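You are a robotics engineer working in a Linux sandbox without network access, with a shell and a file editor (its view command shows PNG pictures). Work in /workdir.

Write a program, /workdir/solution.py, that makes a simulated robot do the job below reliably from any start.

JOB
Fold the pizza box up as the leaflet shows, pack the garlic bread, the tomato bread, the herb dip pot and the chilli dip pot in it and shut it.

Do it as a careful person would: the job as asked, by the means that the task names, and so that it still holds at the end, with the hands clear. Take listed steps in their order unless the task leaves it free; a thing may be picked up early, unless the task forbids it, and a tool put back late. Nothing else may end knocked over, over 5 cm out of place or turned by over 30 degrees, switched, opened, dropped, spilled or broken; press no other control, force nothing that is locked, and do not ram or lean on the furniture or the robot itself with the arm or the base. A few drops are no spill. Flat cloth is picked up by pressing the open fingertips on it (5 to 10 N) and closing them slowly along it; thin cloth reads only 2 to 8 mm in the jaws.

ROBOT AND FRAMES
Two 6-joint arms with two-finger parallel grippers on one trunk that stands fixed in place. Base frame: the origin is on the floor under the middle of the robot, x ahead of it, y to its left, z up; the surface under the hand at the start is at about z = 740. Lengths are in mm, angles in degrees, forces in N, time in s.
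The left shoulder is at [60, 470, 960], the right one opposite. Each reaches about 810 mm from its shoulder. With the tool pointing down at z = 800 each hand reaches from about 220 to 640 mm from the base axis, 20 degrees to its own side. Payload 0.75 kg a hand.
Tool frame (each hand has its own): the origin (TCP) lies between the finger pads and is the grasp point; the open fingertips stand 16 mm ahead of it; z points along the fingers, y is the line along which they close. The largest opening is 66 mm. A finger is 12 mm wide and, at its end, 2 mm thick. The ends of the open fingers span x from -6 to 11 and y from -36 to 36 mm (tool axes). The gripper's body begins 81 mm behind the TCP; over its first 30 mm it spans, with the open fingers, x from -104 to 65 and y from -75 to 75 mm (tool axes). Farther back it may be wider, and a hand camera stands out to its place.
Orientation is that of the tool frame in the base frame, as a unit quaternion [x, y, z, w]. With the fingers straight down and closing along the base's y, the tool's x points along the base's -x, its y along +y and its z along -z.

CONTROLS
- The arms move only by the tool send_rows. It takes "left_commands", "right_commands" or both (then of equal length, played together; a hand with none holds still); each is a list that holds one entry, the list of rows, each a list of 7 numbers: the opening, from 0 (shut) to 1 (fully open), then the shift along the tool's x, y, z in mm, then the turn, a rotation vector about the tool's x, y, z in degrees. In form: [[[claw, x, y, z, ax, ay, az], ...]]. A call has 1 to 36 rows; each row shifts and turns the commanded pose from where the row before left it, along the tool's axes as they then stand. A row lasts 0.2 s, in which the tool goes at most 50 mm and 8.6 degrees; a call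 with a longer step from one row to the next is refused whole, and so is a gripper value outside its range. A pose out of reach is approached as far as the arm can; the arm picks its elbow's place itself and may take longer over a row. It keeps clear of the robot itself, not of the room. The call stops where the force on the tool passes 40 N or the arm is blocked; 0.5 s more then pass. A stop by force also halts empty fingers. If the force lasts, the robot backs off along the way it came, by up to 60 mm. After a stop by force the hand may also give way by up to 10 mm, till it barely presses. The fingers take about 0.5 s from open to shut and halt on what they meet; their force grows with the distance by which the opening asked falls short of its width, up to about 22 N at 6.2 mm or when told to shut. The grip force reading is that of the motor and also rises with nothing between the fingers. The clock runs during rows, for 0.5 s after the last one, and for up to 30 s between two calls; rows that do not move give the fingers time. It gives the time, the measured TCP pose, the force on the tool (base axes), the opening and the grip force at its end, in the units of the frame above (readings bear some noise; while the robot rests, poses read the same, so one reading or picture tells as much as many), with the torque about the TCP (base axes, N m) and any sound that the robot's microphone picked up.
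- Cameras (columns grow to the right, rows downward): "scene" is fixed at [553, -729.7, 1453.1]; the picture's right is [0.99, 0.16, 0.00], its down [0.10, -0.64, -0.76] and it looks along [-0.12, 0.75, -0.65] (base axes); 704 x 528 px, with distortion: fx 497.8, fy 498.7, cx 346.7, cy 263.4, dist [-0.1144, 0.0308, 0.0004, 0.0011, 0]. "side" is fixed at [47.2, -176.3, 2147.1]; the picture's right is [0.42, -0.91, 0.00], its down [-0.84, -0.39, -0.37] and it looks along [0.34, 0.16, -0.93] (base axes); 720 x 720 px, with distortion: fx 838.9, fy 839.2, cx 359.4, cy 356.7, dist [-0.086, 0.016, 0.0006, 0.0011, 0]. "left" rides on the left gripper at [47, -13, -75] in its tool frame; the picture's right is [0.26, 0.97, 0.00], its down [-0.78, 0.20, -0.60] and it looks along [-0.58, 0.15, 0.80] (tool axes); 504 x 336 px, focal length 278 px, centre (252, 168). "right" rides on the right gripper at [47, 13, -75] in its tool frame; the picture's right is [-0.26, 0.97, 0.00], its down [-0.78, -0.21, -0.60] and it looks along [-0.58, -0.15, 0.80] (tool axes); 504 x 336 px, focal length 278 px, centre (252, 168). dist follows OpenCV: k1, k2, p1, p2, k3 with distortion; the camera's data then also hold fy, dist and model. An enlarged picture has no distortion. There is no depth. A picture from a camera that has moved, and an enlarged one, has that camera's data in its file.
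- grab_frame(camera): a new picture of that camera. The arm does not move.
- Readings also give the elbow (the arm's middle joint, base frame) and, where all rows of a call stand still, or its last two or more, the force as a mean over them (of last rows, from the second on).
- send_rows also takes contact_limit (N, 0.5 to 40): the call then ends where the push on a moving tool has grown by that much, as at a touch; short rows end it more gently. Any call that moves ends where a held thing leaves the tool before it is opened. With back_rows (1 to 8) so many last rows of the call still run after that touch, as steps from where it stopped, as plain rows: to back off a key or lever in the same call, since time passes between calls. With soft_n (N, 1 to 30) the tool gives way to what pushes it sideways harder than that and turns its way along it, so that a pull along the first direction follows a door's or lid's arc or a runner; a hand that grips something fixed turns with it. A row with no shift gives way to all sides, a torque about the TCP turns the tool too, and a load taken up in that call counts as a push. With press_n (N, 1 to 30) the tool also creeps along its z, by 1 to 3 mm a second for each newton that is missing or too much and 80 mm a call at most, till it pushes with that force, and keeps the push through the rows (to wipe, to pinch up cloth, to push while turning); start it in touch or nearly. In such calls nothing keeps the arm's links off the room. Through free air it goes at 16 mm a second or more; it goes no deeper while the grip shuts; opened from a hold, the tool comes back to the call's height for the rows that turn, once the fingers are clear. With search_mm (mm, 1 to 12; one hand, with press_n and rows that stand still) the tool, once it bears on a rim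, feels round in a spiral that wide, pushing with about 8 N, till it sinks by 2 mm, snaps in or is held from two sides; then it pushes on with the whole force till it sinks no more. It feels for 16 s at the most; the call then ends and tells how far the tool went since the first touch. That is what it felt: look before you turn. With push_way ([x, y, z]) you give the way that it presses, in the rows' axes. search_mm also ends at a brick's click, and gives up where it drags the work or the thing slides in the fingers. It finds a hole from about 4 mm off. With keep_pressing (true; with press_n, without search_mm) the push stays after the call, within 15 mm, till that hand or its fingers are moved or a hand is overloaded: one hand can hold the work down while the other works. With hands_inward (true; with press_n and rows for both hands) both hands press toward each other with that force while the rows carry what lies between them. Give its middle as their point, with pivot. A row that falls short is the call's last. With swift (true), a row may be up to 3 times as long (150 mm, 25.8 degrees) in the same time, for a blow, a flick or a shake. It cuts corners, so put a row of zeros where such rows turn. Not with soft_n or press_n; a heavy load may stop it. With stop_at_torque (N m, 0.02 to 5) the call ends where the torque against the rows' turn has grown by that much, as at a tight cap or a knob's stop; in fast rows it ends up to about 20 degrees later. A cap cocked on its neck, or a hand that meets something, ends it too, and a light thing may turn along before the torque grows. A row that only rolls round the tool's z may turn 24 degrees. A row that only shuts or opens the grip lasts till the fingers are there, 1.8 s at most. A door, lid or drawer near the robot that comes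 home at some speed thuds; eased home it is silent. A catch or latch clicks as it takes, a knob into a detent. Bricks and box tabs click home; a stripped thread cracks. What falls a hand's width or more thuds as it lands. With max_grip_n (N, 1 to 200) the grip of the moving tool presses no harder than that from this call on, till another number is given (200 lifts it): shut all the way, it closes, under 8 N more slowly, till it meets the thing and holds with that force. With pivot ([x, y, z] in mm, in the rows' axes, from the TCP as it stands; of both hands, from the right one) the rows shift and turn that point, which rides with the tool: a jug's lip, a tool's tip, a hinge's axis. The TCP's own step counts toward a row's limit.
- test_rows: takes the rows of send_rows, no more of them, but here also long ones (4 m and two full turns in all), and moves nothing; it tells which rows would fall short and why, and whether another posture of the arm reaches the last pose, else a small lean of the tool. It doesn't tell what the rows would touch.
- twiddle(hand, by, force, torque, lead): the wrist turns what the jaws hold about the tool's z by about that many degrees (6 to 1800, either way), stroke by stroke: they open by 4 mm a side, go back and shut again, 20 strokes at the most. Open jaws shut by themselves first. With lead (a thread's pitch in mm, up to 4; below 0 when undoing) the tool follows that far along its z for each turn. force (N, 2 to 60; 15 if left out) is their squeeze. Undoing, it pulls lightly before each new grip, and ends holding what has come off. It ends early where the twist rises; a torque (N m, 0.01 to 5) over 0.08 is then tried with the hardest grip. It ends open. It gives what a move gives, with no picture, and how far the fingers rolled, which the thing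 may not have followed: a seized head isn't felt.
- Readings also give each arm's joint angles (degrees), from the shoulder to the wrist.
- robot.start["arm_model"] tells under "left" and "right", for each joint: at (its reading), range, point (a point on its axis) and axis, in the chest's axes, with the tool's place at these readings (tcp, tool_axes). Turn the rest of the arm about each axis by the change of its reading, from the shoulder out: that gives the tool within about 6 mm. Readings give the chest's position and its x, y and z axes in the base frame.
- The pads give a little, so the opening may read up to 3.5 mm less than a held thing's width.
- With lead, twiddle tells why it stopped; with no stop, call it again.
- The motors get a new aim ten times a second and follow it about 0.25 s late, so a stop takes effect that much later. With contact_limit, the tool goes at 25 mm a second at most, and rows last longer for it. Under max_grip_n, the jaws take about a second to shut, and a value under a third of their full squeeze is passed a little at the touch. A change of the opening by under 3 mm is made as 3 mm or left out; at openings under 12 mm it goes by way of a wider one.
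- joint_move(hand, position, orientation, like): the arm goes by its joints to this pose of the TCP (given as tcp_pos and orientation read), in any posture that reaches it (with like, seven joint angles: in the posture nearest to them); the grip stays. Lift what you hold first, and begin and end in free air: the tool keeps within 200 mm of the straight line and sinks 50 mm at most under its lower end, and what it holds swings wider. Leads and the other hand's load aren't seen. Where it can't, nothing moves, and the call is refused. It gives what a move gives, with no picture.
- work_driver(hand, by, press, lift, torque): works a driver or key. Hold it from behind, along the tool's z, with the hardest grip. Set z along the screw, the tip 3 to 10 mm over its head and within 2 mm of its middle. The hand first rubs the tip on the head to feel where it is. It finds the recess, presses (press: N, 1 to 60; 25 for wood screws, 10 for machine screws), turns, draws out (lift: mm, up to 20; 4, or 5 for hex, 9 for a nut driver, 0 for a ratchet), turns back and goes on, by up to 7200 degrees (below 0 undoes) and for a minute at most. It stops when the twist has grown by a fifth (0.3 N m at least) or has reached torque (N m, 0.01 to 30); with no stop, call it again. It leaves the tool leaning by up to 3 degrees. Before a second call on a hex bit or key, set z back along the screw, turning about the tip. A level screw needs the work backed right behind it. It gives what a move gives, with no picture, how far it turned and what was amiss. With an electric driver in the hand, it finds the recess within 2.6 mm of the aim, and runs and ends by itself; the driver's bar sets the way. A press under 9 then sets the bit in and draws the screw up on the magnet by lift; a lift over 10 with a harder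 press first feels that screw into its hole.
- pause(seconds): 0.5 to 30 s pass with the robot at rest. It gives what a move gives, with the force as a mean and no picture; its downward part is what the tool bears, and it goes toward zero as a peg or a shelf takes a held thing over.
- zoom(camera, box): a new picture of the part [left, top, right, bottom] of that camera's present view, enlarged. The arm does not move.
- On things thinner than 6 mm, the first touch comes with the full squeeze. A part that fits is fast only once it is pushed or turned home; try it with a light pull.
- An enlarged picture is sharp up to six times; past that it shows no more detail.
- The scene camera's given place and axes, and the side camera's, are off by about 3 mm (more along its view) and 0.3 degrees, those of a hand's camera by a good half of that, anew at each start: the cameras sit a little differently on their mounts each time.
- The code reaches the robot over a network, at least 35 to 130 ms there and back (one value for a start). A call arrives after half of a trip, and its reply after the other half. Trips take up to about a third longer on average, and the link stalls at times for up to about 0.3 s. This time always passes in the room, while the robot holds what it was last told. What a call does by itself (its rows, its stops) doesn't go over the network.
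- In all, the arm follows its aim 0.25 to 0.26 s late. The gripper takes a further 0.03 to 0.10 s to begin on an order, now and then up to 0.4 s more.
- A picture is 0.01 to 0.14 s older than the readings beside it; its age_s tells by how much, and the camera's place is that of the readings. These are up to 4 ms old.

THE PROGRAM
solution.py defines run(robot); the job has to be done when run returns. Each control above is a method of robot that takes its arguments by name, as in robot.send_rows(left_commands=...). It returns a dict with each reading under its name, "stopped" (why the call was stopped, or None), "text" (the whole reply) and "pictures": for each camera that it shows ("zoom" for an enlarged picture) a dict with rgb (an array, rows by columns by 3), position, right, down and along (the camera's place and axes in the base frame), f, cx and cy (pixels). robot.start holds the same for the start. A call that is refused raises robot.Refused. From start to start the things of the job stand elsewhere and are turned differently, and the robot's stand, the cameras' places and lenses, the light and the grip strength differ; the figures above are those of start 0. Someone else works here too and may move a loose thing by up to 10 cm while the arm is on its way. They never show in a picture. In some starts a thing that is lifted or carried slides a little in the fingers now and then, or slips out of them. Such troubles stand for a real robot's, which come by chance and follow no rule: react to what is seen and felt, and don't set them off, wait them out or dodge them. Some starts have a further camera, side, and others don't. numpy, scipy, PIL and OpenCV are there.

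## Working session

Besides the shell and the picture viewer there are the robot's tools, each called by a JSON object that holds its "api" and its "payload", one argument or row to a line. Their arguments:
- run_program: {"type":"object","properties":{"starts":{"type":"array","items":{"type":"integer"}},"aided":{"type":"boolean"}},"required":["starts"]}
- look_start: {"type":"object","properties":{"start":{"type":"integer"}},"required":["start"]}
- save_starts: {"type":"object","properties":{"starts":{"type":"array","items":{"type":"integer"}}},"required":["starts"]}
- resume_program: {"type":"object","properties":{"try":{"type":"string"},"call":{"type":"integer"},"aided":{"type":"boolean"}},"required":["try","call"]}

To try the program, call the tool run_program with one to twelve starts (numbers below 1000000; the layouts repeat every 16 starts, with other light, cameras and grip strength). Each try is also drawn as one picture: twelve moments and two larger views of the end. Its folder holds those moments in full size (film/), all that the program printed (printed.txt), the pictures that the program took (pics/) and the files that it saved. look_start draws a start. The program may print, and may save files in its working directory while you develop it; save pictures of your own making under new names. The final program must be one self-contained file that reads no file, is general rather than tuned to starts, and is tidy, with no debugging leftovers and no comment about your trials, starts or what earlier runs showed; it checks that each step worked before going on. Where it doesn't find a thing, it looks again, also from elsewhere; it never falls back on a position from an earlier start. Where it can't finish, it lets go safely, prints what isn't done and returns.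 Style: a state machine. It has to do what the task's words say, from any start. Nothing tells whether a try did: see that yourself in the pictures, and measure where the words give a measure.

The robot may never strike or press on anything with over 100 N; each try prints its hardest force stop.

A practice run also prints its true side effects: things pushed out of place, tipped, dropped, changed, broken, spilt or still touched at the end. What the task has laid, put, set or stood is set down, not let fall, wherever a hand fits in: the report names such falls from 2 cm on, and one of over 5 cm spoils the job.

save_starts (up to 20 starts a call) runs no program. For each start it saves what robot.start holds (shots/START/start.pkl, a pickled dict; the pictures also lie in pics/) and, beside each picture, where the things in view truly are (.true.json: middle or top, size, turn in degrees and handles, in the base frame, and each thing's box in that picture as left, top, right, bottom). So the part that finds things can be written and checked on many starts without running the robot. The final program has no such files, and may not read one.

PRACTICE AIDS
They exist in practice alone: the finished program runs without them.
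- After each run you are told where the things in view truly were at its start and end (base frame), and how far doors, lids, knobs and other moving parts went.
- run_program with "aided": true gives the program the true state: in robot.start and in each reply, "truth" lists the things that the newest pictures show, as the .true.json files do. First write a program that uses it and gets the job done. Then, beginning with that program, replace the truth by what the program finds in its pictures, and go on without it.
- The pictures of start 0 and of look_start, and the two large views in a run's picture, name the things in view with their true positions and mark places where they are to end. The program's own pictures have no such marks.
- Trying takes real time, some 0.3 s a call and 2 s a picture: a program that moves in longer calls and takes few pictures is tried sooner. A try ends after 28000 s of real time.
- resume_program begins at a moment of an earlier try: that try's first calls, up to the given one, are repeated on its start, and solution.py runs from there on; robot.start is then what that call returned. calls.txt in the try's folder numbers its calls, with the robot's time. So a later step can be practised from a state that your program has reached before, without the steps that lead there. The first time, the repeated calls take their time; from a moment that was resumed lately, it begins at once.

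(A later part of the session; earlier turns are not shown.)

```bash
cd /workdir && cat src/g_fold.py
```

```text
# ------------------------------------------------------------------- folding

# Where on its crease each panel is worked, and how far it reaches from there.
CREASES = {"near wall": (vec(-91.5, 30, 1.5), 48), "far wall": (vec(91.5, 30, 1.5), 48),
           "near wing": (vec(-87.2, -262, 1.5), 39.8), "far wing": (vec(87.2, -262, 1.5), 39.8),
           "inner wall": (vec(0, 151.3, 1.5), 47.4), "flap": (vec(0, -327.5, 1.5), 38.3)}


def heading(angle, out=Y):
    """The way along a panel that has risen from `out` by an angle, and the way out of its outer face."""
    return out * cos(angle) + Z * sin(angle), out * sin(angle) - Z * cos(angle)


def on_inner_wall(wall, slope, r, off):
    """A point r along the inner wall and `off` outside it, given the slopes of front wall and inner wall."""
    along, outside = heading(slope)
    return vec(0, 96.3, 1.5) + 47.7 * heading(wall)[0] + 7 * heading((wall + slope) / 2)[0] + r * along + off * outside


def on_lid(wall, lid, s, off=0):
    """A point s along the lid and `off` outside it, given the angles of back wall and lid."""
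    along, outside = heading(wall + lid, -Y)
    return vec(0, -96.5, 1.5) + 48 * heading(wall, -Y)[0] + s * along + off * outside


class Folder(Worker):
    """The ways of folding card."""

    def pry(self, arm, name, hold=None):
        """Lifts a flat panel a little: one finger presses behind its crease, the other levers its edge up."""
        (crease, length), out = CREASES[name], PANELS[name][1]

        def lever(R, roll, width):
            T = turn(cross(out, Z), roll)
            return At(crease + (length - 61.5) * out + 1.5 * Z + corner_lift(R) + T @ out * width / 2, T @ R)

        R = self.prepare(on_box(arm, across(out), lambda R: [lever(R, -2.6, OPEN), lever(R, 22, 58), lever(R, 44, 40)]), hold)
        start = lever(R, -2.6, OPEN)
        self.go(arm, At(start.p + 6 * Z))
        arm.settle()
        self.go(arm, start._replace(step=4), At(push=-22 * Z))
        self.unsure[name] = (20, 10)
        roll = 0
        with suppress(Stopped):
            arm.grip(0, max_grip_n=12)
            for roll in (2, 8, 18, 30, 44):
                self.go(arm, lever(R, roll, arm.width()))
                DEBUG_W(arm)
                if arm.width() < 30:
                    break
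        DEBUG_W(arm, True)
        arm.gap = arm.width() + 2
        self.go(arm, lever(R, roll, OPEN)._replace(gap=OPEN, push=-5 * Z, rows=5), max_grip_n=200)
        p = arm.aimed()[0] + 12 * self.box.B @ out
        arm.move(At(push=NO_PUSH), At(p + 20 * Z), At(p + 60 * Z))

    def bend(self, arm, name, past, seconds, rest, hold=None, deepest=26):
        """Pinches a raised panel, stands it up and rolls it `past` the upright for some seconds."""
        (crease, length), out = CREASES[name], PANELS[name][1]

        def pinched(R, angle, roll=0):
            along, outside = heading(angle, out)
            depth = min(deepest, length * sin(max(self.box[name], 14)) - 4.5)
            width = (depth * cos(angle) + CARD) / sin(angle)
            T = turn(cross(out, Z), roll)
            p = length * along + 1.5 * outside - out * width / 2 - depth * Z
            return At(crease + T @ p, T @ R, min(width + 22, OPEN))

        def way(R):
            return [pinched(R, max(self.box[name], 14))] + [pinched(R, 90, roll) for roll in (0, past / 2, past)]

        R = self.prepare(on_box(arm, across(out), way), hold)
        self.go(arm, way(R)[0])
        arm.settle(1.5)
        self.unsure[name] = (rest, 14)
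        arm.grip(0, max_grip_n=200)
        rising = [pinched(R, angle) for angle in np.linspace(max(self.box[name], 14), 90, 8)[1:]]
        rolling = [pinched(R, 90, roll) for roll in np.linspace(0, past, 2 + past // 7)]
        self.go(arm, *(s._replace(gap=0, push=-3 * Z) for s in rising + rolling))
        DEBUG_W(arm, True)
        if seconds:
            self.rig.wait(seconds)
        self.go(arm, *(s._replace(gap=0) for s in rolling[-2::-1]))
        arm.leave(40)

    def press_over(self, arm, name, end, hold):
        """Presses a panel that stands about half way over on to its parent, so that it rests a little past upright."""
        (crease, length), out = CREASES[name], PANELS[name][1]

        def pressing(R, angle, share=1.0):
            along, outside = heading(angle, out)
            return At(crease + (length - 9) * along + 2.5 * outside - 25.5 * out, R, 50, -share * max(angle - 80, 0) * 0.16 * outside)

        def behind(R):
            edge = length * cos(min(self.box[name], 80)) + 8
            return At(crease + (edge - 25.5) * out + max((length - 7) * sin(self.box[name]) - 7, 8) * Z, R, 50)

        R = self.prepare(on_box(arm, across(out), lambda R: [behind(R), pressing(R, 90), pressing(R, end)]), hold)
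        self.unsure[name] = (0.66 * end - 10, 12)
        self.go(arm, behind(R))
        self.go(arm, *(pressing(R, angle) for angle in np.linspace(80, end, 10)), step=6)
        DEBUG_MISS(self, arm)
        self.rig.wait(8)
        self.go(arm, *(pressing(R, angle, 0.5) for angle in np.linspace(end, 70, 8)[1:]))
        arm.leave()

    def ear_move(self, arm, name):
        """Pinching an ear from above and turning the hand about its crease."""
        out, ahead = SIDES[name.split()[0]] * X, PANELS[name][1]

        def turned(posture, angle, gap=None):
            flip, lean, tilt = posture
            T = turn(cross(out, ahead), angle)
            R = turn(Y, -tilt) @ turn(X, lean) @ T @ axes(flip * ahead)
            slack, inward = 6 + 30 * abs(R[2, 1]), T @ -out
            p = (91.5 + 28.5 * cos(self.box[PANELS[name][0]])) * out + 93.2 * ahead + 30 * Z + 44 * T @ ahead + inward * (slack - 3) / 4 + 16 * R[:, 2]
            return At(p, R, gap or slack, inward * angle / 100)

        options = [(0.6 * abs(lean) + tilt, (flip, lean * -arm.side, tilt))
                   for flip in (1, -1) for lean in (0, 8, 16, 24, 30, -10) for tilt in (0, 8)]
        return on_box(arm, options, lambda posture: [turned(posture, min(self.box[name], 0), 30)] + [
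            turned(posture, angle) for angle in (30, 60, 90, 120, 152)]), turned

    def turn_ear(self, arm, name, hold):
        move, turned = self.ear_move(arm, name)
        posture = self.prepare(move, hold, inset=72)
        start, wall = min(self.box[name], 90), PANELS[name][0]
        self.go(arm, turned(posture, start, 30)._replace(push=NO_PUSH))
        arm.settle(1.5)
        self.unsure.update({name: (88, 20), wall: (self.box[wall] - 3, 6)})
        self.go(arm, turned(posture, start)._replace(rows=2), *(turned(posture, a) for a in np.linspace(start, 152, 16)[1:]))
        self.rig.wait(7)
        self.go(arm, *(turned(posture, angle) for angle in np.linspace(152, 90, 5)[1:]))
        arm.leave(24)

    def lift_front(self):
        """Pinches the inner wall's edge and draws the front wall up by it."""
        arm = self.left

        def pinched(R, wall, slope, width):
            depth = on_inner_wall(*first(), 47.7, 1.5)[2] - 8
            return At(on_inner_wall(wall, slope, 47.7, 1.5) - Y * width / 2 - min(depth, 14) * Z, R, 0)

        def first():
            wall = self.box["front wall"]
            return wall, max(wall + self.box["wall top"] + self.box["inner wall"], 14)

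        def way(R):
            wall, slope = first()
            width = (min(on_inner_wall(wall, slope, 47.7, 1.5)[2] - 8, 14) * cos(slope) + CARD) / sin(slope)
            return [pinched(R, wall, slope, width)._replace(gap=min(width + 20, OPEN))] + [
                pinched(R, *stage) for stage in ((20, 45, 10), (45, 70, 6), (70, 90, 3), (88, 105, 3)) if stage[0] > wall]

        R = self.prepare(on_box(arm, across(Y), way), "floor from behind", 80, self.locking_moves())
        self.go(arm, way(R)[0])
        arm.settle(1.5)
        self.unsure.update({"front wall": (50, 15), "wall top": (9, 3), "inner wall": (15, 8)})
        arm.grip(0, max_grip_n=200)
        self.go(arm, *way(R)[1:], step=6)
        DEBUG_W(arm, True)
        self.rig.wait(5)
        self.go(arm, pinched(R, 65, 80, 3), step=8)
        arm.leave(OPEN, 40)

    def locking_moves(self):
        """The left hand squeezing the double wall, and the right one lying across its top."""
        def lying(posture):
            lean, spin = posture
            R = turn(Z, spin) @ axes(Y, -lean * Y)
            return [At(vec(-55, 102, 58) + away, R, 0) for away in (vec(0, -100, 62), 14 * Z, 0)]

        return [on_box(self.left, [(0, axes(X)), (5, axes(-X))], lambda R: [At(vec(0, 150, 90), R), At(vec(0, 90, 16), R)]),
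                on_box(self.right, [(abs(lean - 72) / 2 - spin / 3, (lean, spin)) for lean in (72, 67)
                                    for spin in (0, -12, -24)], lying, TOUCHING)]

    def roll_front(self):
        """Rolls the inner wall over the ears into the box and leaves the double wall squeezed."""
        arm, (squeezing, lying) = self.left, self.locking_moves()

        def pushing(R, wall, slope, gap=None, force=0, tilt=15, clear=0):
            if slope <= 105:
                tip = on_inner_wall(wall, slope, 47.7, 1.5) + vec(0, 9 + clear, -12)
            else:
                slack = 4 * max(sin(slope), 0) + 3 * np.clip((230 - slope) / 40, 0, 1)
                tip = on_inner_wall(wall, slope, 38, 2.5) + (slack + clear) * Y
            gap = gap or min(OPEN, (101 - tip[1]) / cos(tilt))
            return At(tip + heading(-tilt)[0] * gap / 2, turn(X, -tilt) @ R, gap, -force * heading(slope)[1])

        def way(R):
            wall = self.box["front wall"]
            slope = min(wall + self.box["wall top"] + self.box["inner wall"], 180)
            stages = [(65, 85, 50, 1), (75, 105, 50, 1), (84, 120, 60, 2), (87, 135, 66, 2), (88, 150, 66, 2),
                      (88, 165, 66, 3), (88, 180, 66, 4), (88, 195, 56, 4), (88, 210, None, 5), (88, 225, None, 5, 8),
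                      (89, 240, None, 5, 0)]
            return [pushing(R, wall, slope, 50 if slope < 105 else OPEN, clear=clear) for clear in (10, 0)] + [
                pushing(R, *stage) for stage in stages if stage[1] > slope + 3]

        R = self.prepare(on_box(arm, squeezing.options, way, TOUCHING), "floor from behind", 80, [lying], 50)
        self.unsure.update({"front wall": (80, 15), "wall top": (50, 25), "inner wall": (50, 25)})
        self.go(arm, way(R)[0])
        self.go(arm, *way(R)[1:], step=6)
        DEBUG_TELL(self, "rolled", arm)
        self.squeeze_front(R)

    def squeeze_front(self, R):
        """Squeezes the double wall. The hand rolls meanwhile, which lifts the tabs over the floor to their slots."""
        arm = self.left

        def squeezing(tilt, width, rows=4):
            return At(vec(0, 98, 49) + turn(X, tilt) @ vec(0, -width / 2, -30), turn(X, tilt) @ R, 0, 3 * Y, rows=rows)

        for _ in range(3):
            gap = arm.width() + 12
            tip = vec(0, ((arm.pose()[0] - self.box.origin) @ self.box.V) - arm.width() / 2 + 2, 16)
            self.go(arm, At(tip + heading(14)[0] * gap / 2, turn(X, 14) @ R, gap, 4 * Y, rows=4))
            self.go(arm, squeezing(14, 26, 5), At(rows=2), squeezing(9, 19), squeezing(4, 14), squeezing(0, 11),
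                    squeezing(-5, 9), At(rows=2), squeezing(0, 9)._replace(push=NO_PUSH), At(rows=2))
            DEBUG_TELL(self, "squeezed", arm)
            if 4 < arm.width() < 11:
                return
        raise Trouble("the inner wall has not gone in")

    def press_tabs_home(self):
        """With the double wall in the left hand, the right one presses on its top. Tells whether the tabs clicked."""
        left, right, lying = self.left, self.right, self.locking_moves()[1]
        clicks = self.rig.clicks
        left.grip(0, 3, max_grip_n=12)
        self.release()
        far, near, down = lying.way(self.posture_for(lying), self.box)
        right.move(At(right.aimed()[0] - 80 * self.box.V + 30 * Z))
        self.swing(right, far)
        right.move(near)
        right.settle()
        right.move(down._replace(step=3), At(push=-16 * Z, rows=4))
        for force in (24, 32):
            if right.read("contact_force")[2] < 29:
                right.move(At(push=-force * Z, rows=3), At(rows=2))
        DEBUG_TELL(self, 'pressed', right)
        left.grip(0, 3, max_grip_n=200)
        left.grip(14, 4)
        DEBUG_TELL(self, 'opened', right)
        right.move(At(push=NO_PUSH), near, far)
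        left.leave(50)
        self.unsure.update({"front wall": (88, 4), "wall top": (80, 6), "inner wall": (100, 20)})
        return self.rig.clicks > clicks

    def press_down(self, spot, out, gap, force, seconds, inset=80):
        """Presses on a place of the box with the tips of the left hand."""
        arm = self.left
        R = self.prepare(on_box(arm, across(out, (0, 8, 16)), lambda R: [At(spot + corner_lift(R), R, gap)]), inset=inset)
        self.go(arm, At(spot + corner_lift(R) + 12 * Z), At(spot + corner_lift(R), step=4), At(push=-force * Z, rows=3))
        DEBUG_MISS(self, arm)
        self.rig.wait(seconds)
        arm.leave()

    def lift_lid(self):
        """Takes the flap, draws back wall and lid upright, and lays them back for the work on wings and flap."""
        arm = self.right

        def holding(R, wall, lid, pull=0):
            return At(on_lid(wall, lid, 183) + 28 * heading(60, -Y)[0], turn(X, 30) @ R, 0, pull * heading(wall + lid, -Y)[0])

        def way(R):
            edge = on_lid(0, 0, 183) + 38.3 * heading(max(self.box["flap"], 16), -Y)[0]
            return [At(edge + vec(0, 7, -8), turn(X, 20) @ R, 28)] + [
                holding(R, *stage) for stage in ((0, 0), (20, 3, 2), (40, 5, 5), (62, 8, 9), (82, 10, 12))]

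        R = self.prepare(on_box(arm, across(Y, (0, 8, 16)), way, TOUCHING), "floor from the front")
        stations = way(R)
        self.go(arm, stations[0])
        arm.settle(1.5)
        self.unsure.update({"flap": (20, 15)})
        arm.grip(0, max_grip_n=200)
        self.go(arm, stations[1], step=6)
        self.pinch(arm, "the flap")
        self.unsure.update({"back wall": (20, 20), "lid": (0, 10)})
        self.go(arm, *stations[2:], step=12)
        DEBUG_SNAP(self, "lid up")
        self.pinch(arm, "the flap")
        self.go(arm, *(holding(R, *stage) for stage in ((62, 8, 4), (40, 5, 3), (20, 3, 3), (0, 0, 3))), step=12)
        arm.move(At(push=-5 * Z))
        self.unsure = {"flap": (25, 15)}
        self.hold("lid")
        arm.leave(30)

    def prop_lid(self):
        """Lifts the lid by its near wing, so that it stays far enough off the table for a hand to get under it."""
        arm = self.right

        def holding(R, wall, lid, lean, pull=0):
            return At(on_lid(wall, lid, 130, -20) - 83 * X, turn(X, -lean) @ turn(Y, 8) @ R, 0,
                      pull * heading(wall + lid, -Y)[0])

        def way(R):
            wall = self.box["back wall"]
            return [holding(R, wall, self.box["lid"], -22)._replace(gap=30)] + [
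                holding(R, *stage) for stage in ((22, 3, -15, 3), (40, 6, -8, 7), (58, 7, -4, 9)) if stage[0] > wall]

        R = self.prepare(on_box(arm, across(X, (0,)), way, TOUCHING), "floor from the front")
        self.go(arm, way(R)[0])
        self.pinch(arm, "the wing")
        self.go(arm, *way(R)[1:], step=10)
        self.unsure.update({"back wall": (24, 12), "lid": (0, 6)})
        self.rig.wait(8)
        self.go(arm, holding(R, 45, 4, -3), holding(R, 28, 1, -10), step=10)
        arm.leave(30)

    def closing_moves(self):
        """The right hand pushing the lid up and over from below, and the left one keeping the box in place."""
        def pushing(wall, lid, s, lean, gap, force=0):
            return At(on_lid(wall, lid, s, 2.5) - heading(lean)[0] * gap / 2, turn(X, lean) @ axes(X), gap, force * Y)

        def under(_):
            wall = self.box["back wall"] + self.box["lid"] - 8
            stages = [(28, 4, 165, 68, 0), (45, 10, 150, 70, 0), (58, 15, 115, 72, 20), (68, 17, 80, 72, 50, 1),
                      (78, 18, 60, 72, 66, 3), (90, 18, 57, 72, 66, 5)]
            first = pushing(max(wall, 13), 0, 165, 66, 0)
            return [At(first.p + vec(0, -58, 60), turn(X, 55) @ axes(X), 0), At(first.p + vec(0, -50, 8), first.R, 0),
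                    first] + [pushing(*stage) for stage in stages if stage[0] > wall + 5]

        def over(_):
            return [pushing(*stage) for stage in ((90, 38, 54, 62, 66, 6), (90, 55, 52, 50, 66, 6), (90, 66, 54, 42, 66, 3))]

        def stopping(R):
            return [At(vec(0, 93, 27), R, 28)] + [
                At(vec(0, 98.5, z) + heading(180 - lean)[0] * gap / 2, turn(X, -lean) @ R, gap, -force * Y)
                for lean, gap, z, force in ((0, 26, 32, 3), (20, 40, 34, 5), (40, 50, 36, 5), (60, 40, 36, 5), (60, 28, 36, 5))]

        return (on_box(self.left, across(Y, (0,)), stopping, TOUCHING),
                on_box(self.right, [(0, None)], under, TOUCHING), on_box(self.right, [(0, None)], over, TOUCHING))

    def bring_lid_over(self):
        """Pushes the back wall up and the lid over till its wings have entered the box."""
        left, right, (stopping, under, over) = self.left, self.right, self.closing_moves()
        R = self.prepare(stopping, inset=100, also=(under, over))
        pinching, *stop = stopping.way(R, self.box)
        left.move(pinching)
        self.pinch(left, "the front wall", 5)
        left.move(At(push=-6 * Z))
        high, low, *rising = under.way(None, self.box)
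        self.swing(right, high, 130)
        right.move(low)
        self.unsure.update({"back wall": (50, 25), "lid": (20, 20)})
        right.move(*rising, step=8)
        DEBUG_SNAP(self, "wall up")
        left.move(stop[0]._replace(rows=4), *stop[1:])
        for station in over.way(None, self.box):
            self.rig.play({right: right.line([station], 8), left: left.line([At(push=-station.push)])})
        away = At(stop[-1].p + 36 * self.box.V + 10 * Z, push=NO_PUSH)
        self.rig.play({right: right.line([At(push=NO_PUSH)]), left: left.line([away])})
        DEBUG_SNAP(self, "ajar")
        self.unsure.update({"back wall": (89, 3), "lid": (60, 10)})

    def press_lid_shut(self):
        """Presses the lid down from above, so that its flap goes in behind the front wall."""
        arm = self.left

        def way(R):
            wall, lid = self.box["back wall"], self.box["lid"]
            slopes = np.linspace(wall + lid - 6, 180, 8)
            return [At(on_lid(wall, slope - wall, 140, 2) + corner_lift(R), R, 50, -np.interp(slope, [160, 180], [1, 5]) * Z)
                    for slope in slopes]

        R = self.hover(on_box(arm, [(abs(lean - 10) / 3, axes(s * Y, lean * Y)) for s in (1, -1) for lean in (0, 10, 20)],
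                              way, TOUCHING), 40)
        self.unsure.update({"back wall": (88, 4), "lid": (85, 15)})
        self.go(arm, *way(R), step=5)
        DEBUG_MISS(self, arm)
        DEBUG_SNAP(self, "pressed")
        arm.move(At(push=-10 * Z, rows=3))
        DEBUG_MISS(self, arm)
        self.rig.wait(8)
        if np.abs(self.right.aim - self.home_joints(self.right)).max() > 0.05:
            self.right.move(At(self.right.aimed()[0] + self.box.B @ vec(0, -40, 40), push=NO_PUSH))
        arm.move(At(push=NO_PUSH, rows=3), At(arm.aimed()[0] + 90 * Z), step=8)
```

```bash
cd /workdir && cat src/m_job.py; cat dev/dev.py; cat exp/x3.py
```

```text
# ------------------------------------------------------------------- the job

# The hand's turn about the vertical, its pitch and roll, and the camera's distance from the blank.
CALIBRATION_VIEWS = [(-135, 30, 0, 330), (-95, 15, 25, 290), (-60, 25, -15, 340), (-10, 0, 0, 280),
                     (0, 25, 20, 330), (50, 15, -25, 280), (95, 25, 10, 340), (135, 35, -10, 300)]
WALLS = ("near wall", "far wall")
EARS = ("near front ear", "far front ear", "near back ear", "far back ear")
# The states in their order, each with what it achieves and how often it may be entered.
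STATES = {"survey": ("finding the blank", 4), "find_things": ("finding the breads and pots", 3),
          "raise_walls": ("raising the side walls", 20), "fold_ears": ("folding the ears in", 10),
          "raise_front": ("raising the front wall", 10), "lock_front": ("locking the inner wall", 5),
          "raise_lid": ("raising back wall and lid", 6), "fold_wings": ("folding wings and flap", 20),
          "pack": ("packing", 14), "shut": ("shutting the lid", 6), "check": ("the last check", 4)}


class Job(Folder):
    """The states. Each makes one move, sees how it went and returns the next state."""

    def __init__(self, robot):
        super().__init__(robot)
        self.views = []
        self.packed = {}
        self.carrying = None
        self.tries = Counter()

    def calibration_shots(self, arm):
        shots, obstacles = [], self.obstacles(arm, None)
        for spin, pitch, roll, distance in CALIBRATION_VIEWS:
            R = turn(Z, (spin - 42) * arm.side) @ axes(X) @ turn(Y, pitch) @ turn(X, roll * arm.side)
            sight = R @ unit(vec(-0.45, 0.15 * arm.side, 0.8))
            p = self.box.P(0, 70 if arm is self.left else -170, 0) - distance * sight + R @ vec(-47, 0, 91)
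            p = vec(min(p[0], 520), p[1], max(p[2], TABLE + 110))
            for _ in range(20):
                q = arm.solve(p, R)
                if q is not None and q[2] > 0.6 and self.clearance(arm, q, OPEN, obstacles) > 15:
                    self.swing(arm, At(p, R, OPEN))
                    shots.append(arm.shot())
                    break
                p = p + 20 * unit(vec(330, 200 * arm.side, TABLE + 220) - p)
        self.park(arm)
        return shots

    def survey(self):
        """Finds the blank, and learns from pictures of it where the hands truly are."""
        for arm in self.rig.arms:
            arm.resync()
        self.rig.play({arm: arm.sweep(arm.aim, self.home_joints(arm), OPEN) for arm in self.rig.arms})
        views = [self.scene_view()]
        for arm in self.rig.arms:
            self.face(arm, vec(430, 60 + 60 * arm.side, TABLE), -arm.side * Y, 420)
            views.append(arm.view())
            views[-1].doubt = vec(20, 20, 10)
            self.park(arm)
        self.box = search_blank(views)
        seen = track(views[:1], self.box, 15, {})
        if seen.count > 100:
            self.box = seen.box
        DEBUG_SURVEY(self, seen)
        self.views = []
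        for arm in self.rig.arms:
            shots = self.calibration_shots(arm)
            if arm.calibrate(shots, self.box) < 5:
                raise Trouble(f"the pictures of the {arm.name} hand do not agree on the blank")
            self.views += [arm.in_room(*shot) for shot in shots]
        x = fit_camera(views[0], self.box, self.box.origin, (10, 6, 4, 3), (6, 0.5))[0]
        self.scene = self.scene.moved(x, self.box.origin)
        self.views.append(views[0].moved(x, self.box.origin))
        before = self.box
        self.inspect(self.left, 15)
        if np.abs(self.box.points() - before.points()).max() > 5:
            raise Trouble("the blank has been moved")
        return "find_things"

    def find_things(self):
        """Looks over both ends of the table for the breads, the pots and what stands in the way."""
        for arm, y in ((self.left, 420), (self.right, -270)):
            for x, spin in ((400, 70), (520, 0), (560, -50)):
                self.face(arm, vec(x, y, TABLE), turn(Z, spin * arm.side) @ X, 380)
                self.views.append(arm.view())
            self.park(arm)
        found = []
        for pair in (("garlic bread", "tomato bread"), ("herb dip pot", "chilli dip pot")):
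            for name in pair:
                found.append(max((search_thing(self.views, self.box, name, vec(500, y), 330, found) for y in (330, -160)),
                                 key=lambda thing: thing.score))
            found[-2:] = [thing._replace(name=name) for name, thing in
                          zip(pair, sorted(found[-2:], key=lambda thing: redness(self.views, thing)))]
        self.room.things = {thing.name: thing for thing in found if thing.score > 0.5}
        for view in self.views:
            self.room.carve(view, self.box)
        self.room.build()
        DEBUG_ROOM(self, found)
        if len(self.room.things) < len(THINGS):
            raise Trouble("not all breads and pots are to be seen")
        self.views = []
        return "raise_walls"

    def raise_walls(self):
        """Leaflet, step 2. The walls give way as the ears are folded, and are then set upright again."""
        eared = self.box[EARS[-1]] > 45
        name = next((name for name in WALLS if self.box[name] < 86 - 2 * self.tries[name, eared]), None)
        if name is None:
            return "raise_front" if eared else "fold_ears"
        if self.box[name] < 11:
            self.pry(self.left, name)
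        elif self.box[name] < 42:
            self.bend(self.left, name, 15 if self.box[name] < 30 else 30, 2, 55)
        elif eared:
            self.tries[name, eared] += 1
            self.bend(self.left, name, 12, 4, 88)
        else:
            self.press_over(self.left, name, 152 + 6 * self.tries[name, eared], "floor from behind")
            self.unsure.update({ear: (-14, 8) for ear in EARS if PANELS[ear][0] == name})
            self.tries[name, eared] += 1
        self.inspect(self.left, 25)
        return "raise_walls"

    def fold_ears(self):
        """Leaflet, step 3."""
        name = next((name for name in EARS if self.box[name] < 62), None)
        if name is None:
            return "raise_walls"
        try:
            self.arrange([self.ear_move(self.left, name)[0], self.hold_move("lid's end")], 72)
            arm, hold = self.left, "lid's end"
        except NoRoom:
            arm, hold = self.right, "front"
        self.turn_ear(arm, name, hold)
        self.inspect(arm, 10, (0, -20, 10))
        return "fold_ears"

    def raise_front(self):
        """Leaflet, step 4."""
        if self.box["front wall"] > 32:
            return "lock_front"
        if self.box["front wall"] + self.box["wall top"] + self.box["inner wall"] < 11:
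            self.pry(self.left, "inner wall")
            self.unsure.update({"inner wall": (13, 10), "wall top": (5, 2)})
        else:
            self.lift_front()
        self.inspect(self.left)
        return "raise_front"

    def lock_front(self):
        """Leaflet, step 5."""
        if min(self.box["near wall"], self.box["far wall"]) < 76:
            return "raise_walls"
        self.roll_front()
        clicked = self.press_tabs_home()
        self.inspect(self.left)
        self.locked = clicked or self.box["front wall"] + self.box["wall top"] + self.box["inner wall"] > 255
        if not self.locked:
            raise Trouble("the tabs have not clicked home")
        self.press_down(vec(0, 93, 51), X, 30, 16, 2)
        self.box = self.box.folded({"front wall": 89, "wall top": 88, "inner wall": 93})
        return "raise_lid"

    def raise_lid(self):
        """Leaflet, step 6."""
        if self.box["flap"] < 12:
            self.pry(self.right, "flap", "floor from the front")
            self.inspect(self.right)
            return "raise_lid"
        self.lift_lid()
        self.inspect(self.right, 15)
        return "fold_wings"

    def fold_wings(self):
        """Leaflet, step 7."""
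        name = next((name for name in ("flap", "near wing", "far wing") if self.box[name] < 89), None)
        if name is None:
            self.release()
            self.park(self.left)
            self.inspect(self.right, 15)
            if self.box["back wall"] + self.box["lid"] > 18:
                return "pack"
            self.prop_lid()
        elif self.box[name] < 11:
            self.pry(self.right, name, "lid")
        elif self.box[name] < 45:
            self.bend(self.right, name, 30, 0, 58, "lid", 22)
        else:
            self.press_over(self.right, name, 160 if self.box[name] < 75 else 168, "lid")
        self.inspect(self.right)
        return "fold_wings"

    def packing_move(self, arm, name):
        """Taking a thing from where it was last seen and setting it in its place."""
        thing, slot = self.room.things[name], vec(*THINGS[name][1], CARD + 0.5)

        def way(posture, box):
            yaw, lean, s = posture
            now = self.room.things[name]
            along = turn(Z, yaw + (now.yaw if now.is_bread else 0)) @ X
            pick, put = (At(p + 5 * Z + corner_lift(R) + 8 * R[:, 2] * [1, 1, 0], R, gap) for p, R, gap in (
                (now.p + self.floor_under(now, box) * Z, axes(along, lean * along), OPEN),
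                (box.P(*slot), box.B @ axes(s * Y, lean * s * Y), 60)))
            return [put, put._replace(p=put.p + 70 * Z), pick, pick._replace(p=pick.p + 70 * Z)]

        return Move(arm, [(0.5 * abs(lean), (yaw, lean, s)) for yaw in ((0, 180) if thing.is_bread else range(0, 360, 30))
                          for lean in (0, 10, -10, 18, -18, 26, -26, 34, -34, 42, -42) for s in (1, -1)], way, 4, name)

    @staticmethod
    def floor_under(thing, box):
        return CARD if np.abs((thing.p - box.origin) @ box.B).max() < 90 else 0

    def find_thing(self, arm, name, reach):
        """Looks for a thing near where it was, from where the hand now is. Tells whether it was seen."""
        others = [thing for thing in {**self.room.things, **self.packed}.values() if thing.name != name]
        before = self.room.things[name]
        seen = search_thing([arm.view()], self.box, name, before.p, reach, others)
        DEBUG_THING(self, seen)
        if seen.score > 0.45:
            self.room.things[name] = seen._replace(yaw=before.yaw + (seen.yaw - before.yaw + 90) % 180 - 90)
        return seen.score > 0.45

    def pack(self):
        """Sets the next thing in the box."""
        name = next((name for name in THINGS if name not in self.packed), None)
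        if name is None:
            return "shut"
        arm = self.left if self.room.things[name].is_bread else self.right
        self.release()
        self.park(self.other(arm))
        thing = self.room.things[name]
        self.face(arm, thing.p, unit((thing.p - arm.shoulder) * [1, 1, 0]), 300)
        if not self.find_thing(arm, name, 130):
            raise Trouble(f"the {name} is not where it was")
        move = self.packing_move(arm, name)
        self.arrange([move], 95)
        self.park(self.other(arm))
        posture = self.posture_for(move)
        before = self.room.things[name]
        self.swing(arm, move.way(posture, self.box)[3])
        if not self.find_thing(arm, name, 30) or np.linalg.norm(self.room.things[name].p - before.p) > 20:
            return "pack"
        put, over_put, pick, over_pick = move.way(posture, self.box)
        arm.move(pick._replace(p=pick.p + 24 * Z))
        arm.settle()
        arm.move(pick, step=6)
        arm.grip(0, 3, max_grip_n=4 if thing.is_bread else 12)
        width = arm.width()
        DEBUG_W(arm, True)
        if not 34 < width < 58:
            raise Trouble(f"the fingers have missed the {name}")
        arm.move(At(pick.p + 30 * Z), step=10, max_grip_n=5.5 if thing.is_bread else 14)
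        self.carrying = self.room.things.pop(name)
        try:
            self.swing(arm, over_put._replace(gap=0), 75)
            arm.move(At(put.p + 15 * Z), step=12)
            arm.settle()
            arm.move(At(put.p), step=4)
        finally:
            self.room.things[name] = self.carrying._replace(x=arm.pose()[0][0], y=arm.pose()[0][1], yaw=self.box.yaw + 90)
        DEBUG_W(arm, True)
        arm.grip(width + 10, 3)
        arm.move(At(over_put.p), max_grip_n=200)
        self.face(arm, self.box.P(*THINGS[name][1], 20), -arm.side * self.box.V, 260)
        self.look(arm, 10)
        if self.find_thing(arm, name, 30):
            self.packed[name] = self.room.things.pop(name)
        return "pack"

    def shut(self):
        """Leaflet, step 8."""
        if self.box["back wall"] + self.box["lid"] < 120:
            self.bring_lid_over()
        self.press_lid_shut()
        self.park(self.right)
        self.inspect(self.left, 20)
        return "check" if self.box["back wall"] + self.box["lid"] > 174 else "shut"

    def check(self):
        """Draws the hands clear."""
        self.park(self.left)
        self.park(self.right)
        return "done"

    def recover(self):
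        self.back_off()
        if self.room.edge is not None:
            self.find_box_again()


def run(robot):
    job, state, entered = Job(robot), "survey", Counter()
    state = DEBUG_START(job)
    while state != "done":
        entered[state] += 1
        if entered[state] > STATES[state][1]:
            print("Not done:", ", ".join(STATES[name][0] for name in list(STATES)[list(STATES).index(state):]))
            return
        DEBUG_STATE(job, state)
        try:
            state = getattr(job, state)()
        except (Trouble, robot.Refused) as trouble:
            print(f"While {STATES[state][0]}: {trouble}")
            DEBUG_TROUBLE(job)
            try:
                job.recover()
            except (Trouble, robot.Refused) as trouble:
                print(f"While drawing back: {trouble}")
    print("The box is folded, packed and shut.")

# development helpers, appended after the src modules
import pickle, os, time, glob, sys, types, traceback
np.set_printoptions(precision=1, suppress=True, linewidth=200)
DEV = dict(stop=None, resume=None, max_trouble=3, until=None)
class _Halt(BaseException): pass
import builtins
_log = open('log.txt', 'w')
def print(*a, **k):
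    s = ' '.join(map(str, a)); _log.write(s + '\n'); _log.flush()
    if s.startswith(('While', 'Not done', 'The box', 'HALT')): builtins.print(s[:200])
def DEBUG(*a):
    if a: print(*a)
_call = Rig.call
def _logged(self, control, **kw):
    r = _call(self, control, **kw)
    self.n = getattr(self, 'n', 0) + 1
    if r.get('pictures') and 'truth' in r: self.tr = {t['name']: t for t in r['truth']}
    if r.get('stopped'): print('  STOP', self.n, r['stopped'][:150])
    for l in r['text'].split('\n'):
        if 'heard' in l.lower() or 'short' in l.lower(): print('  >>', self.n, l[:150])
    return r
Rig.call = _logged
SHORT = {'base': 'tip', 'near wall': 'nW', 'far wall': 'fW', 'near front ear': 'nFE', 'far front ear': 'fFE', 'near back ear': 'nBE', 'far back ear': 'fBE', 'front wall': 'FW', 'wall top': 'WT', 'inner wall': 'IW', 'back wall': 'BW', 'lid': 'lid', 'near wing': 'nWg', 'far wing': 'fWg', 'flap': 'flap'}
def _true(rig):
    T = getattr(rig, 'tr', {}); out = {}
    for name in NAMES:
        k = 'pizza box ' + name.replace('near wall', 'right side').replace('far wall', 'left side').replace('near', 'right').replace('far', 'left').replace('wing', 'lid wing').replace('flap', 'lid flap')
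        if k in T and 'now' in T[k]: out[name] = T[k]['now']
    b = T.get('pizza box')
    if b: out['base'] = b['tilt']; out['pose'] = vec(*b['centre'][:2], b['yaw'] % 360 - 180)
    return out
def _plain(v): return dict(rgb=v.rgb, p=v.p, R=v.R, f=v.f, c=v.c, dist=v.dist, doubt=v.doubt)
_view = Arm.view
def _keep(self):
    self.last = _view(self); return self.last
Arm.view = _keep
def DEBUG_LOOK(job, arm, seen, leeway, views=None):
    T = _true(job.rig); b = seen.box; n = job.rig.n
    pickle.dump(dict(views=[_plain(v) for v in views or [arm.last]], before=job.box.state, leeway=leeway, unsure=job.unsure, after=b.state, true=T), open(f'look_{n:04d}.pkl', 'wb'))
    show = [k for k in NAMES if k in job.unsure or (k in T and abs(T[k] - b[k]) > (12 if 'ear' in k else 5) and not (job.locked and k in ('wall top', 'inner wall')))]
    print(f"  look {n} {arm.name[0] if arm else '*'} {seen.share:.2f}/{seen.count}", b.state[:3], 'err', (b.state[:3] - T['pose']) if 'pose' in T else '',
          ' '.join(f"{SHORT[k]} {b[k]:.0f}" + (f"/{T[k]:.0f}" if k in T else '') for k in show))
_w = []
def DEBUG_W(arm, end=False):
    _w.append(round(arm.width(), 1))
    if end: print('   w', *_w); _w.clear()
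def DEBUG_MISS(job, arm): print('   miss', (arm.pose()[0] - arm.aimed()[0]) @ job.box.B, 'F', arm.read('contact_force') @ job.box.B)
def snap(job, P, half=170, cam='side'):
    rig = job.rig; v = View(DEV['pics0'][cam]); q = v.project(np.array(P, float)); w, h = v.size
    r = half * v.f[0] / np.linalg.norm(P - v.p)
    return rig.call('zoom', camera=cam, box=[int(max(0, q[0] - r * w / h)), int(max(0, q[1] - r)), int(min(w, q[0] + r * w / h)), int(min(h, q[1] + r))])
def DEBUG_SNAP(job, tag):
    if not hasattr(job.rig, 'tr'): return
    T = {}
    for cam in ('side', 'scene'): snap(job, job.box.P(0, -50, 80), 190, cam); T.update(_true(job.rig))
    print('  snap', job.rig.n, tag, T.get('pose'), ' '.join(f"{SHORT[k]} {T[k]:.0f}" for k in NAMES if k in T and 'ear' not in k))
def tell(job, tag, arm=None, at=(0, 60, 30), half=150, cams=('side',)):
    T = {}
    for cam in cams: snap(job, job.box.P(*at), half, cam); T.update(_true(job.rig))
    s = f"{job.rig.n} {tag} {T.get('pose')} " + ' '.join(f"{SHORT[k]} {T[k]:.0f}" for k in NAMES if k in T and abs(T[k]) > 0.6)
    if arm: s += f" | p{(arm.pose()[0] - job.box.origin) @ job.box.B} d{(arm.pose()[0] - arm.aimed()[0]) @ job.box.B} w{arm.width()} F{(arm.read('contact_force') @ job.box.B).round()}"
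    print(s)
def DEBUG_TELL(job, *a, **k):
    if hasattr(job.rig, 'tr'): tell(job, *a, **k)
def DEBUG_SURVEY(job, seen): print('survey', job.box.state[:3], seen.share, seen.count, _true(job.rig).get('pose'))
def DEBUG_ROOM(job, found):
    print('edge', job.room.edge, *[f"{t.name[:4]} {t.x:.0f},{t.y:.0f},{t.yaw:.0f} s{t.score:.2f};" for t in found])
    pickle.dump(([_plain(v) for v in job.views], job.box.state), open('survey.pkl', 'wb'))
    h = (job.room.distance < 0).sum(2); cv2.imwrite('room.png', cv2.resize(cv2.applyColorMap((h * 6).astype(np.uint8), cv2.COLORMAP_JET)[::-1, ::-1], None, fx=4, fy=4, interpolation=0))
def DEBUG_THING(job, t):
    T = getattr(job.rig, 'tr', {}).get(t.name)
    pickle.dump(dict(views=[_plain(a.last) for a in job.rig.arms], box=job.box.state, seen=tuple(t), true=T), open(f'thing_{job.rig.n:04d}.pkl', 'wb'))
    print(f"  thing {job.rig.n} {t.name[:4]} {t.x:.0f},{t.y:.0f},{t.yaw:.0f} s{t.score:.2f}", T and (T['centre'], T['yaw'], T['tilt']))
def _reg():
    m = types.ModuleType('devmod'); sys.modules['devmod'] = m
    for k, v in list(globals().items()):
        if isinstance(v, type) and v.__module__ in (__name__, 'devmod', 'builtins') and k in ('Job', 'Folder', 'Worker', 'Rig', 'Arm', 'View', 'Box', 'Room', 'Thing'): v.__module__ = 'devmod'; setattr(m, k, v)
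def DEBUG_START(job):
    DEV['t0'] = time.time(); DEV['troubles'] = 0
    if DEV['resume']:
        _reg(); robot = DEV['robot']; run, n = DEV['resume']
        old, state, DEV['pics0'] = pickle.load(open(glob.glob(f'/workdir/runs/{run}*/state_{n}.pkl')[0], 'rb'))
        job.__dict__.update(old.__dict__); job.rig.robot, job.rig.reading = robot, robot.start
        r = Room(); job.room.x, job.room.y, job.room.z = r.x, r.y, r.z
        if 'exp' in DEV: DEV['exp'](job); raise _Halt
        return state
    DEV['pics0'] = {k: v for k, v in job.rig.robot.start['pictures'].items() if k in ('side', 'scene')}
    return 'survey'
def DEBUG_STATE(job, state):
    rig = job.rig; n = getattr(rig, 'n', 0)
    if n and state != 'find_things':
        _reg(); robot, rig.robot = rig.robot, None
        keep = [a.__dict__.pop('last', None) for a in rig.arms]; big = {k: job.room.__dict__.pop(k) for k in 'xyz'}
        job.room.distance = job.room.distance.astype(np.float32); sc = job.scene; job.scene = sc.placed(sc.p, sc.R)
        for k in ('rgb', 'smooth', 'light', 'warm', 'hidden', 'card', 'table', 'evidence'): job.scene.__dict__.pop(k, None)
        pickle.dump((job, state, DEV['pics0']), open(f'state_{n}.pkl', 'wb')); rig.robot = robot; job.room.__dict__.update(big)
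        for a, k in zip(rig.arms, keep): a.last = k
    print(f"== {state} @{n} t={rig.reading['time_s']:.0f} real={time.time() - DEV['t0']:.0f}", flush=True)
    if state == DEV['until']: raise _Halt
def DEBUG_TROUBLE(job):
    print('   at', ' < '.join(f.name for f in traceback.extract_tb(sys.exc_info()[2])[:0:-1]))
    try: DEBUG_SNAP(job, 'trouble')
    except Exception as e: print(e)
    DEV['troubles'] += 1
    if DEV['troubles'] > DEV['max_trouble']: raise _Halt
_run = run
def run(robot):
    DEV['robot'] = robot
    if DEV['resume']: Job.__init__ = lambda self, robot: None
    try: _run(robot)
    except _Halt: print('HALT')
    except Exception: print(traceback.format_exc()); raise
def pry_x(job, arm, name, hold, N, P, H, rolls=(10, 22, 32, 38, 44)):
    (crease, length), out = CREASES[name], PANELS[name][1]
    def lever(R, roll, width):
        T = turn(cross(out, Z), roll)
        return At(crease + (length - 61.5) * out + 1.5 * Z + corner_lift(R) + T @ out * width / 2, T @ R)
    R = job.prepare(on_box(arm, across(out), lambda R: [lever(R, -2.6, OPEN), lever(R, 22, 58), lever(R, 44, 40)]), hold)
    start = lever(R, -4, OPEN)
    job.go(arm, At(start.p + 7 * Z, start.R)); arm.settle()
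    job.go(arm, At(start.p + 1.5 * Z, step=4), At(push=-P * Z))
    Ms = []
    for roll in np.arange(-3.4, 0.5, 0.6):
        Ms.append(round(arm.read('wrist_torque') @ job.box.B @ cross(out, Z), 2))
        if Ms[-1] < -0.3: break
        job.go(arm, lever(R, roll, OPEN))
    job.unsure[name] = (20, 10); o = []
    def st(tag):
        snap(job, job.box.P(*crease), 120, 'side'); T = _true(job.rig)
        if name not in T: snap(job, job.box.P(*crease), 120, 'scene'); T = _true(job.rig)
        F = arm.read('contact_force')
        o.append(f"{tag}:w{arm.width():.1f} a{T.get(name, -99):.0f} F{F[2]:.0f}" + (f" tip{T['base']:.0f}" if T.get('base', 0) > 1 else ''))
    with suppress(Stopped):
        t = job.rig.reading['time_s']; arm.grip(0, max_grip_n=N); o.append(f"grip w{arm.width()} f{arm.read('finger_force')} {job.rig.reading['time_s'] - t:.1f}s")
        for roll in rolls:
            job.go(arm, lever(R, roll, arm.width())._replace(push=-P * Z - H * out)); st(roll)
            if arm.width() < 51: break
    p, T = arm.aimed(); arm.gap = arm.width() + 1; job.rig.wait(2); st('held')
    arm.move(At(rows=2), At(push=NO_PUSH, rows=4), At(p - 25 * T[:, 2], rows=3), At(p - 25 * T[:, 2] + 45 * Z, gap=OPEN), max_grip_n=200)
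    st('up'); o.append(f"shift {_true(job.rig)['pose'] - job.box.state[:3]}")
    print('PRY', name, N, P, H, Ms, ' | '.join(o))
    job.inspect(arm, 25)
def ex(job):
    for arm, name, N, P in ((job.left, 'near wall', 9, 17), (job.left, 'far wall', 9, 21), (job.left, 'inner wall', 7, 17), (job.right, 'flap', 7, 17), (job.right, 'near wing', 9, 17), (job.right, 'far wing', 9, 21)):
        pry_x(job, arm, name, None, N, P, 0)
```

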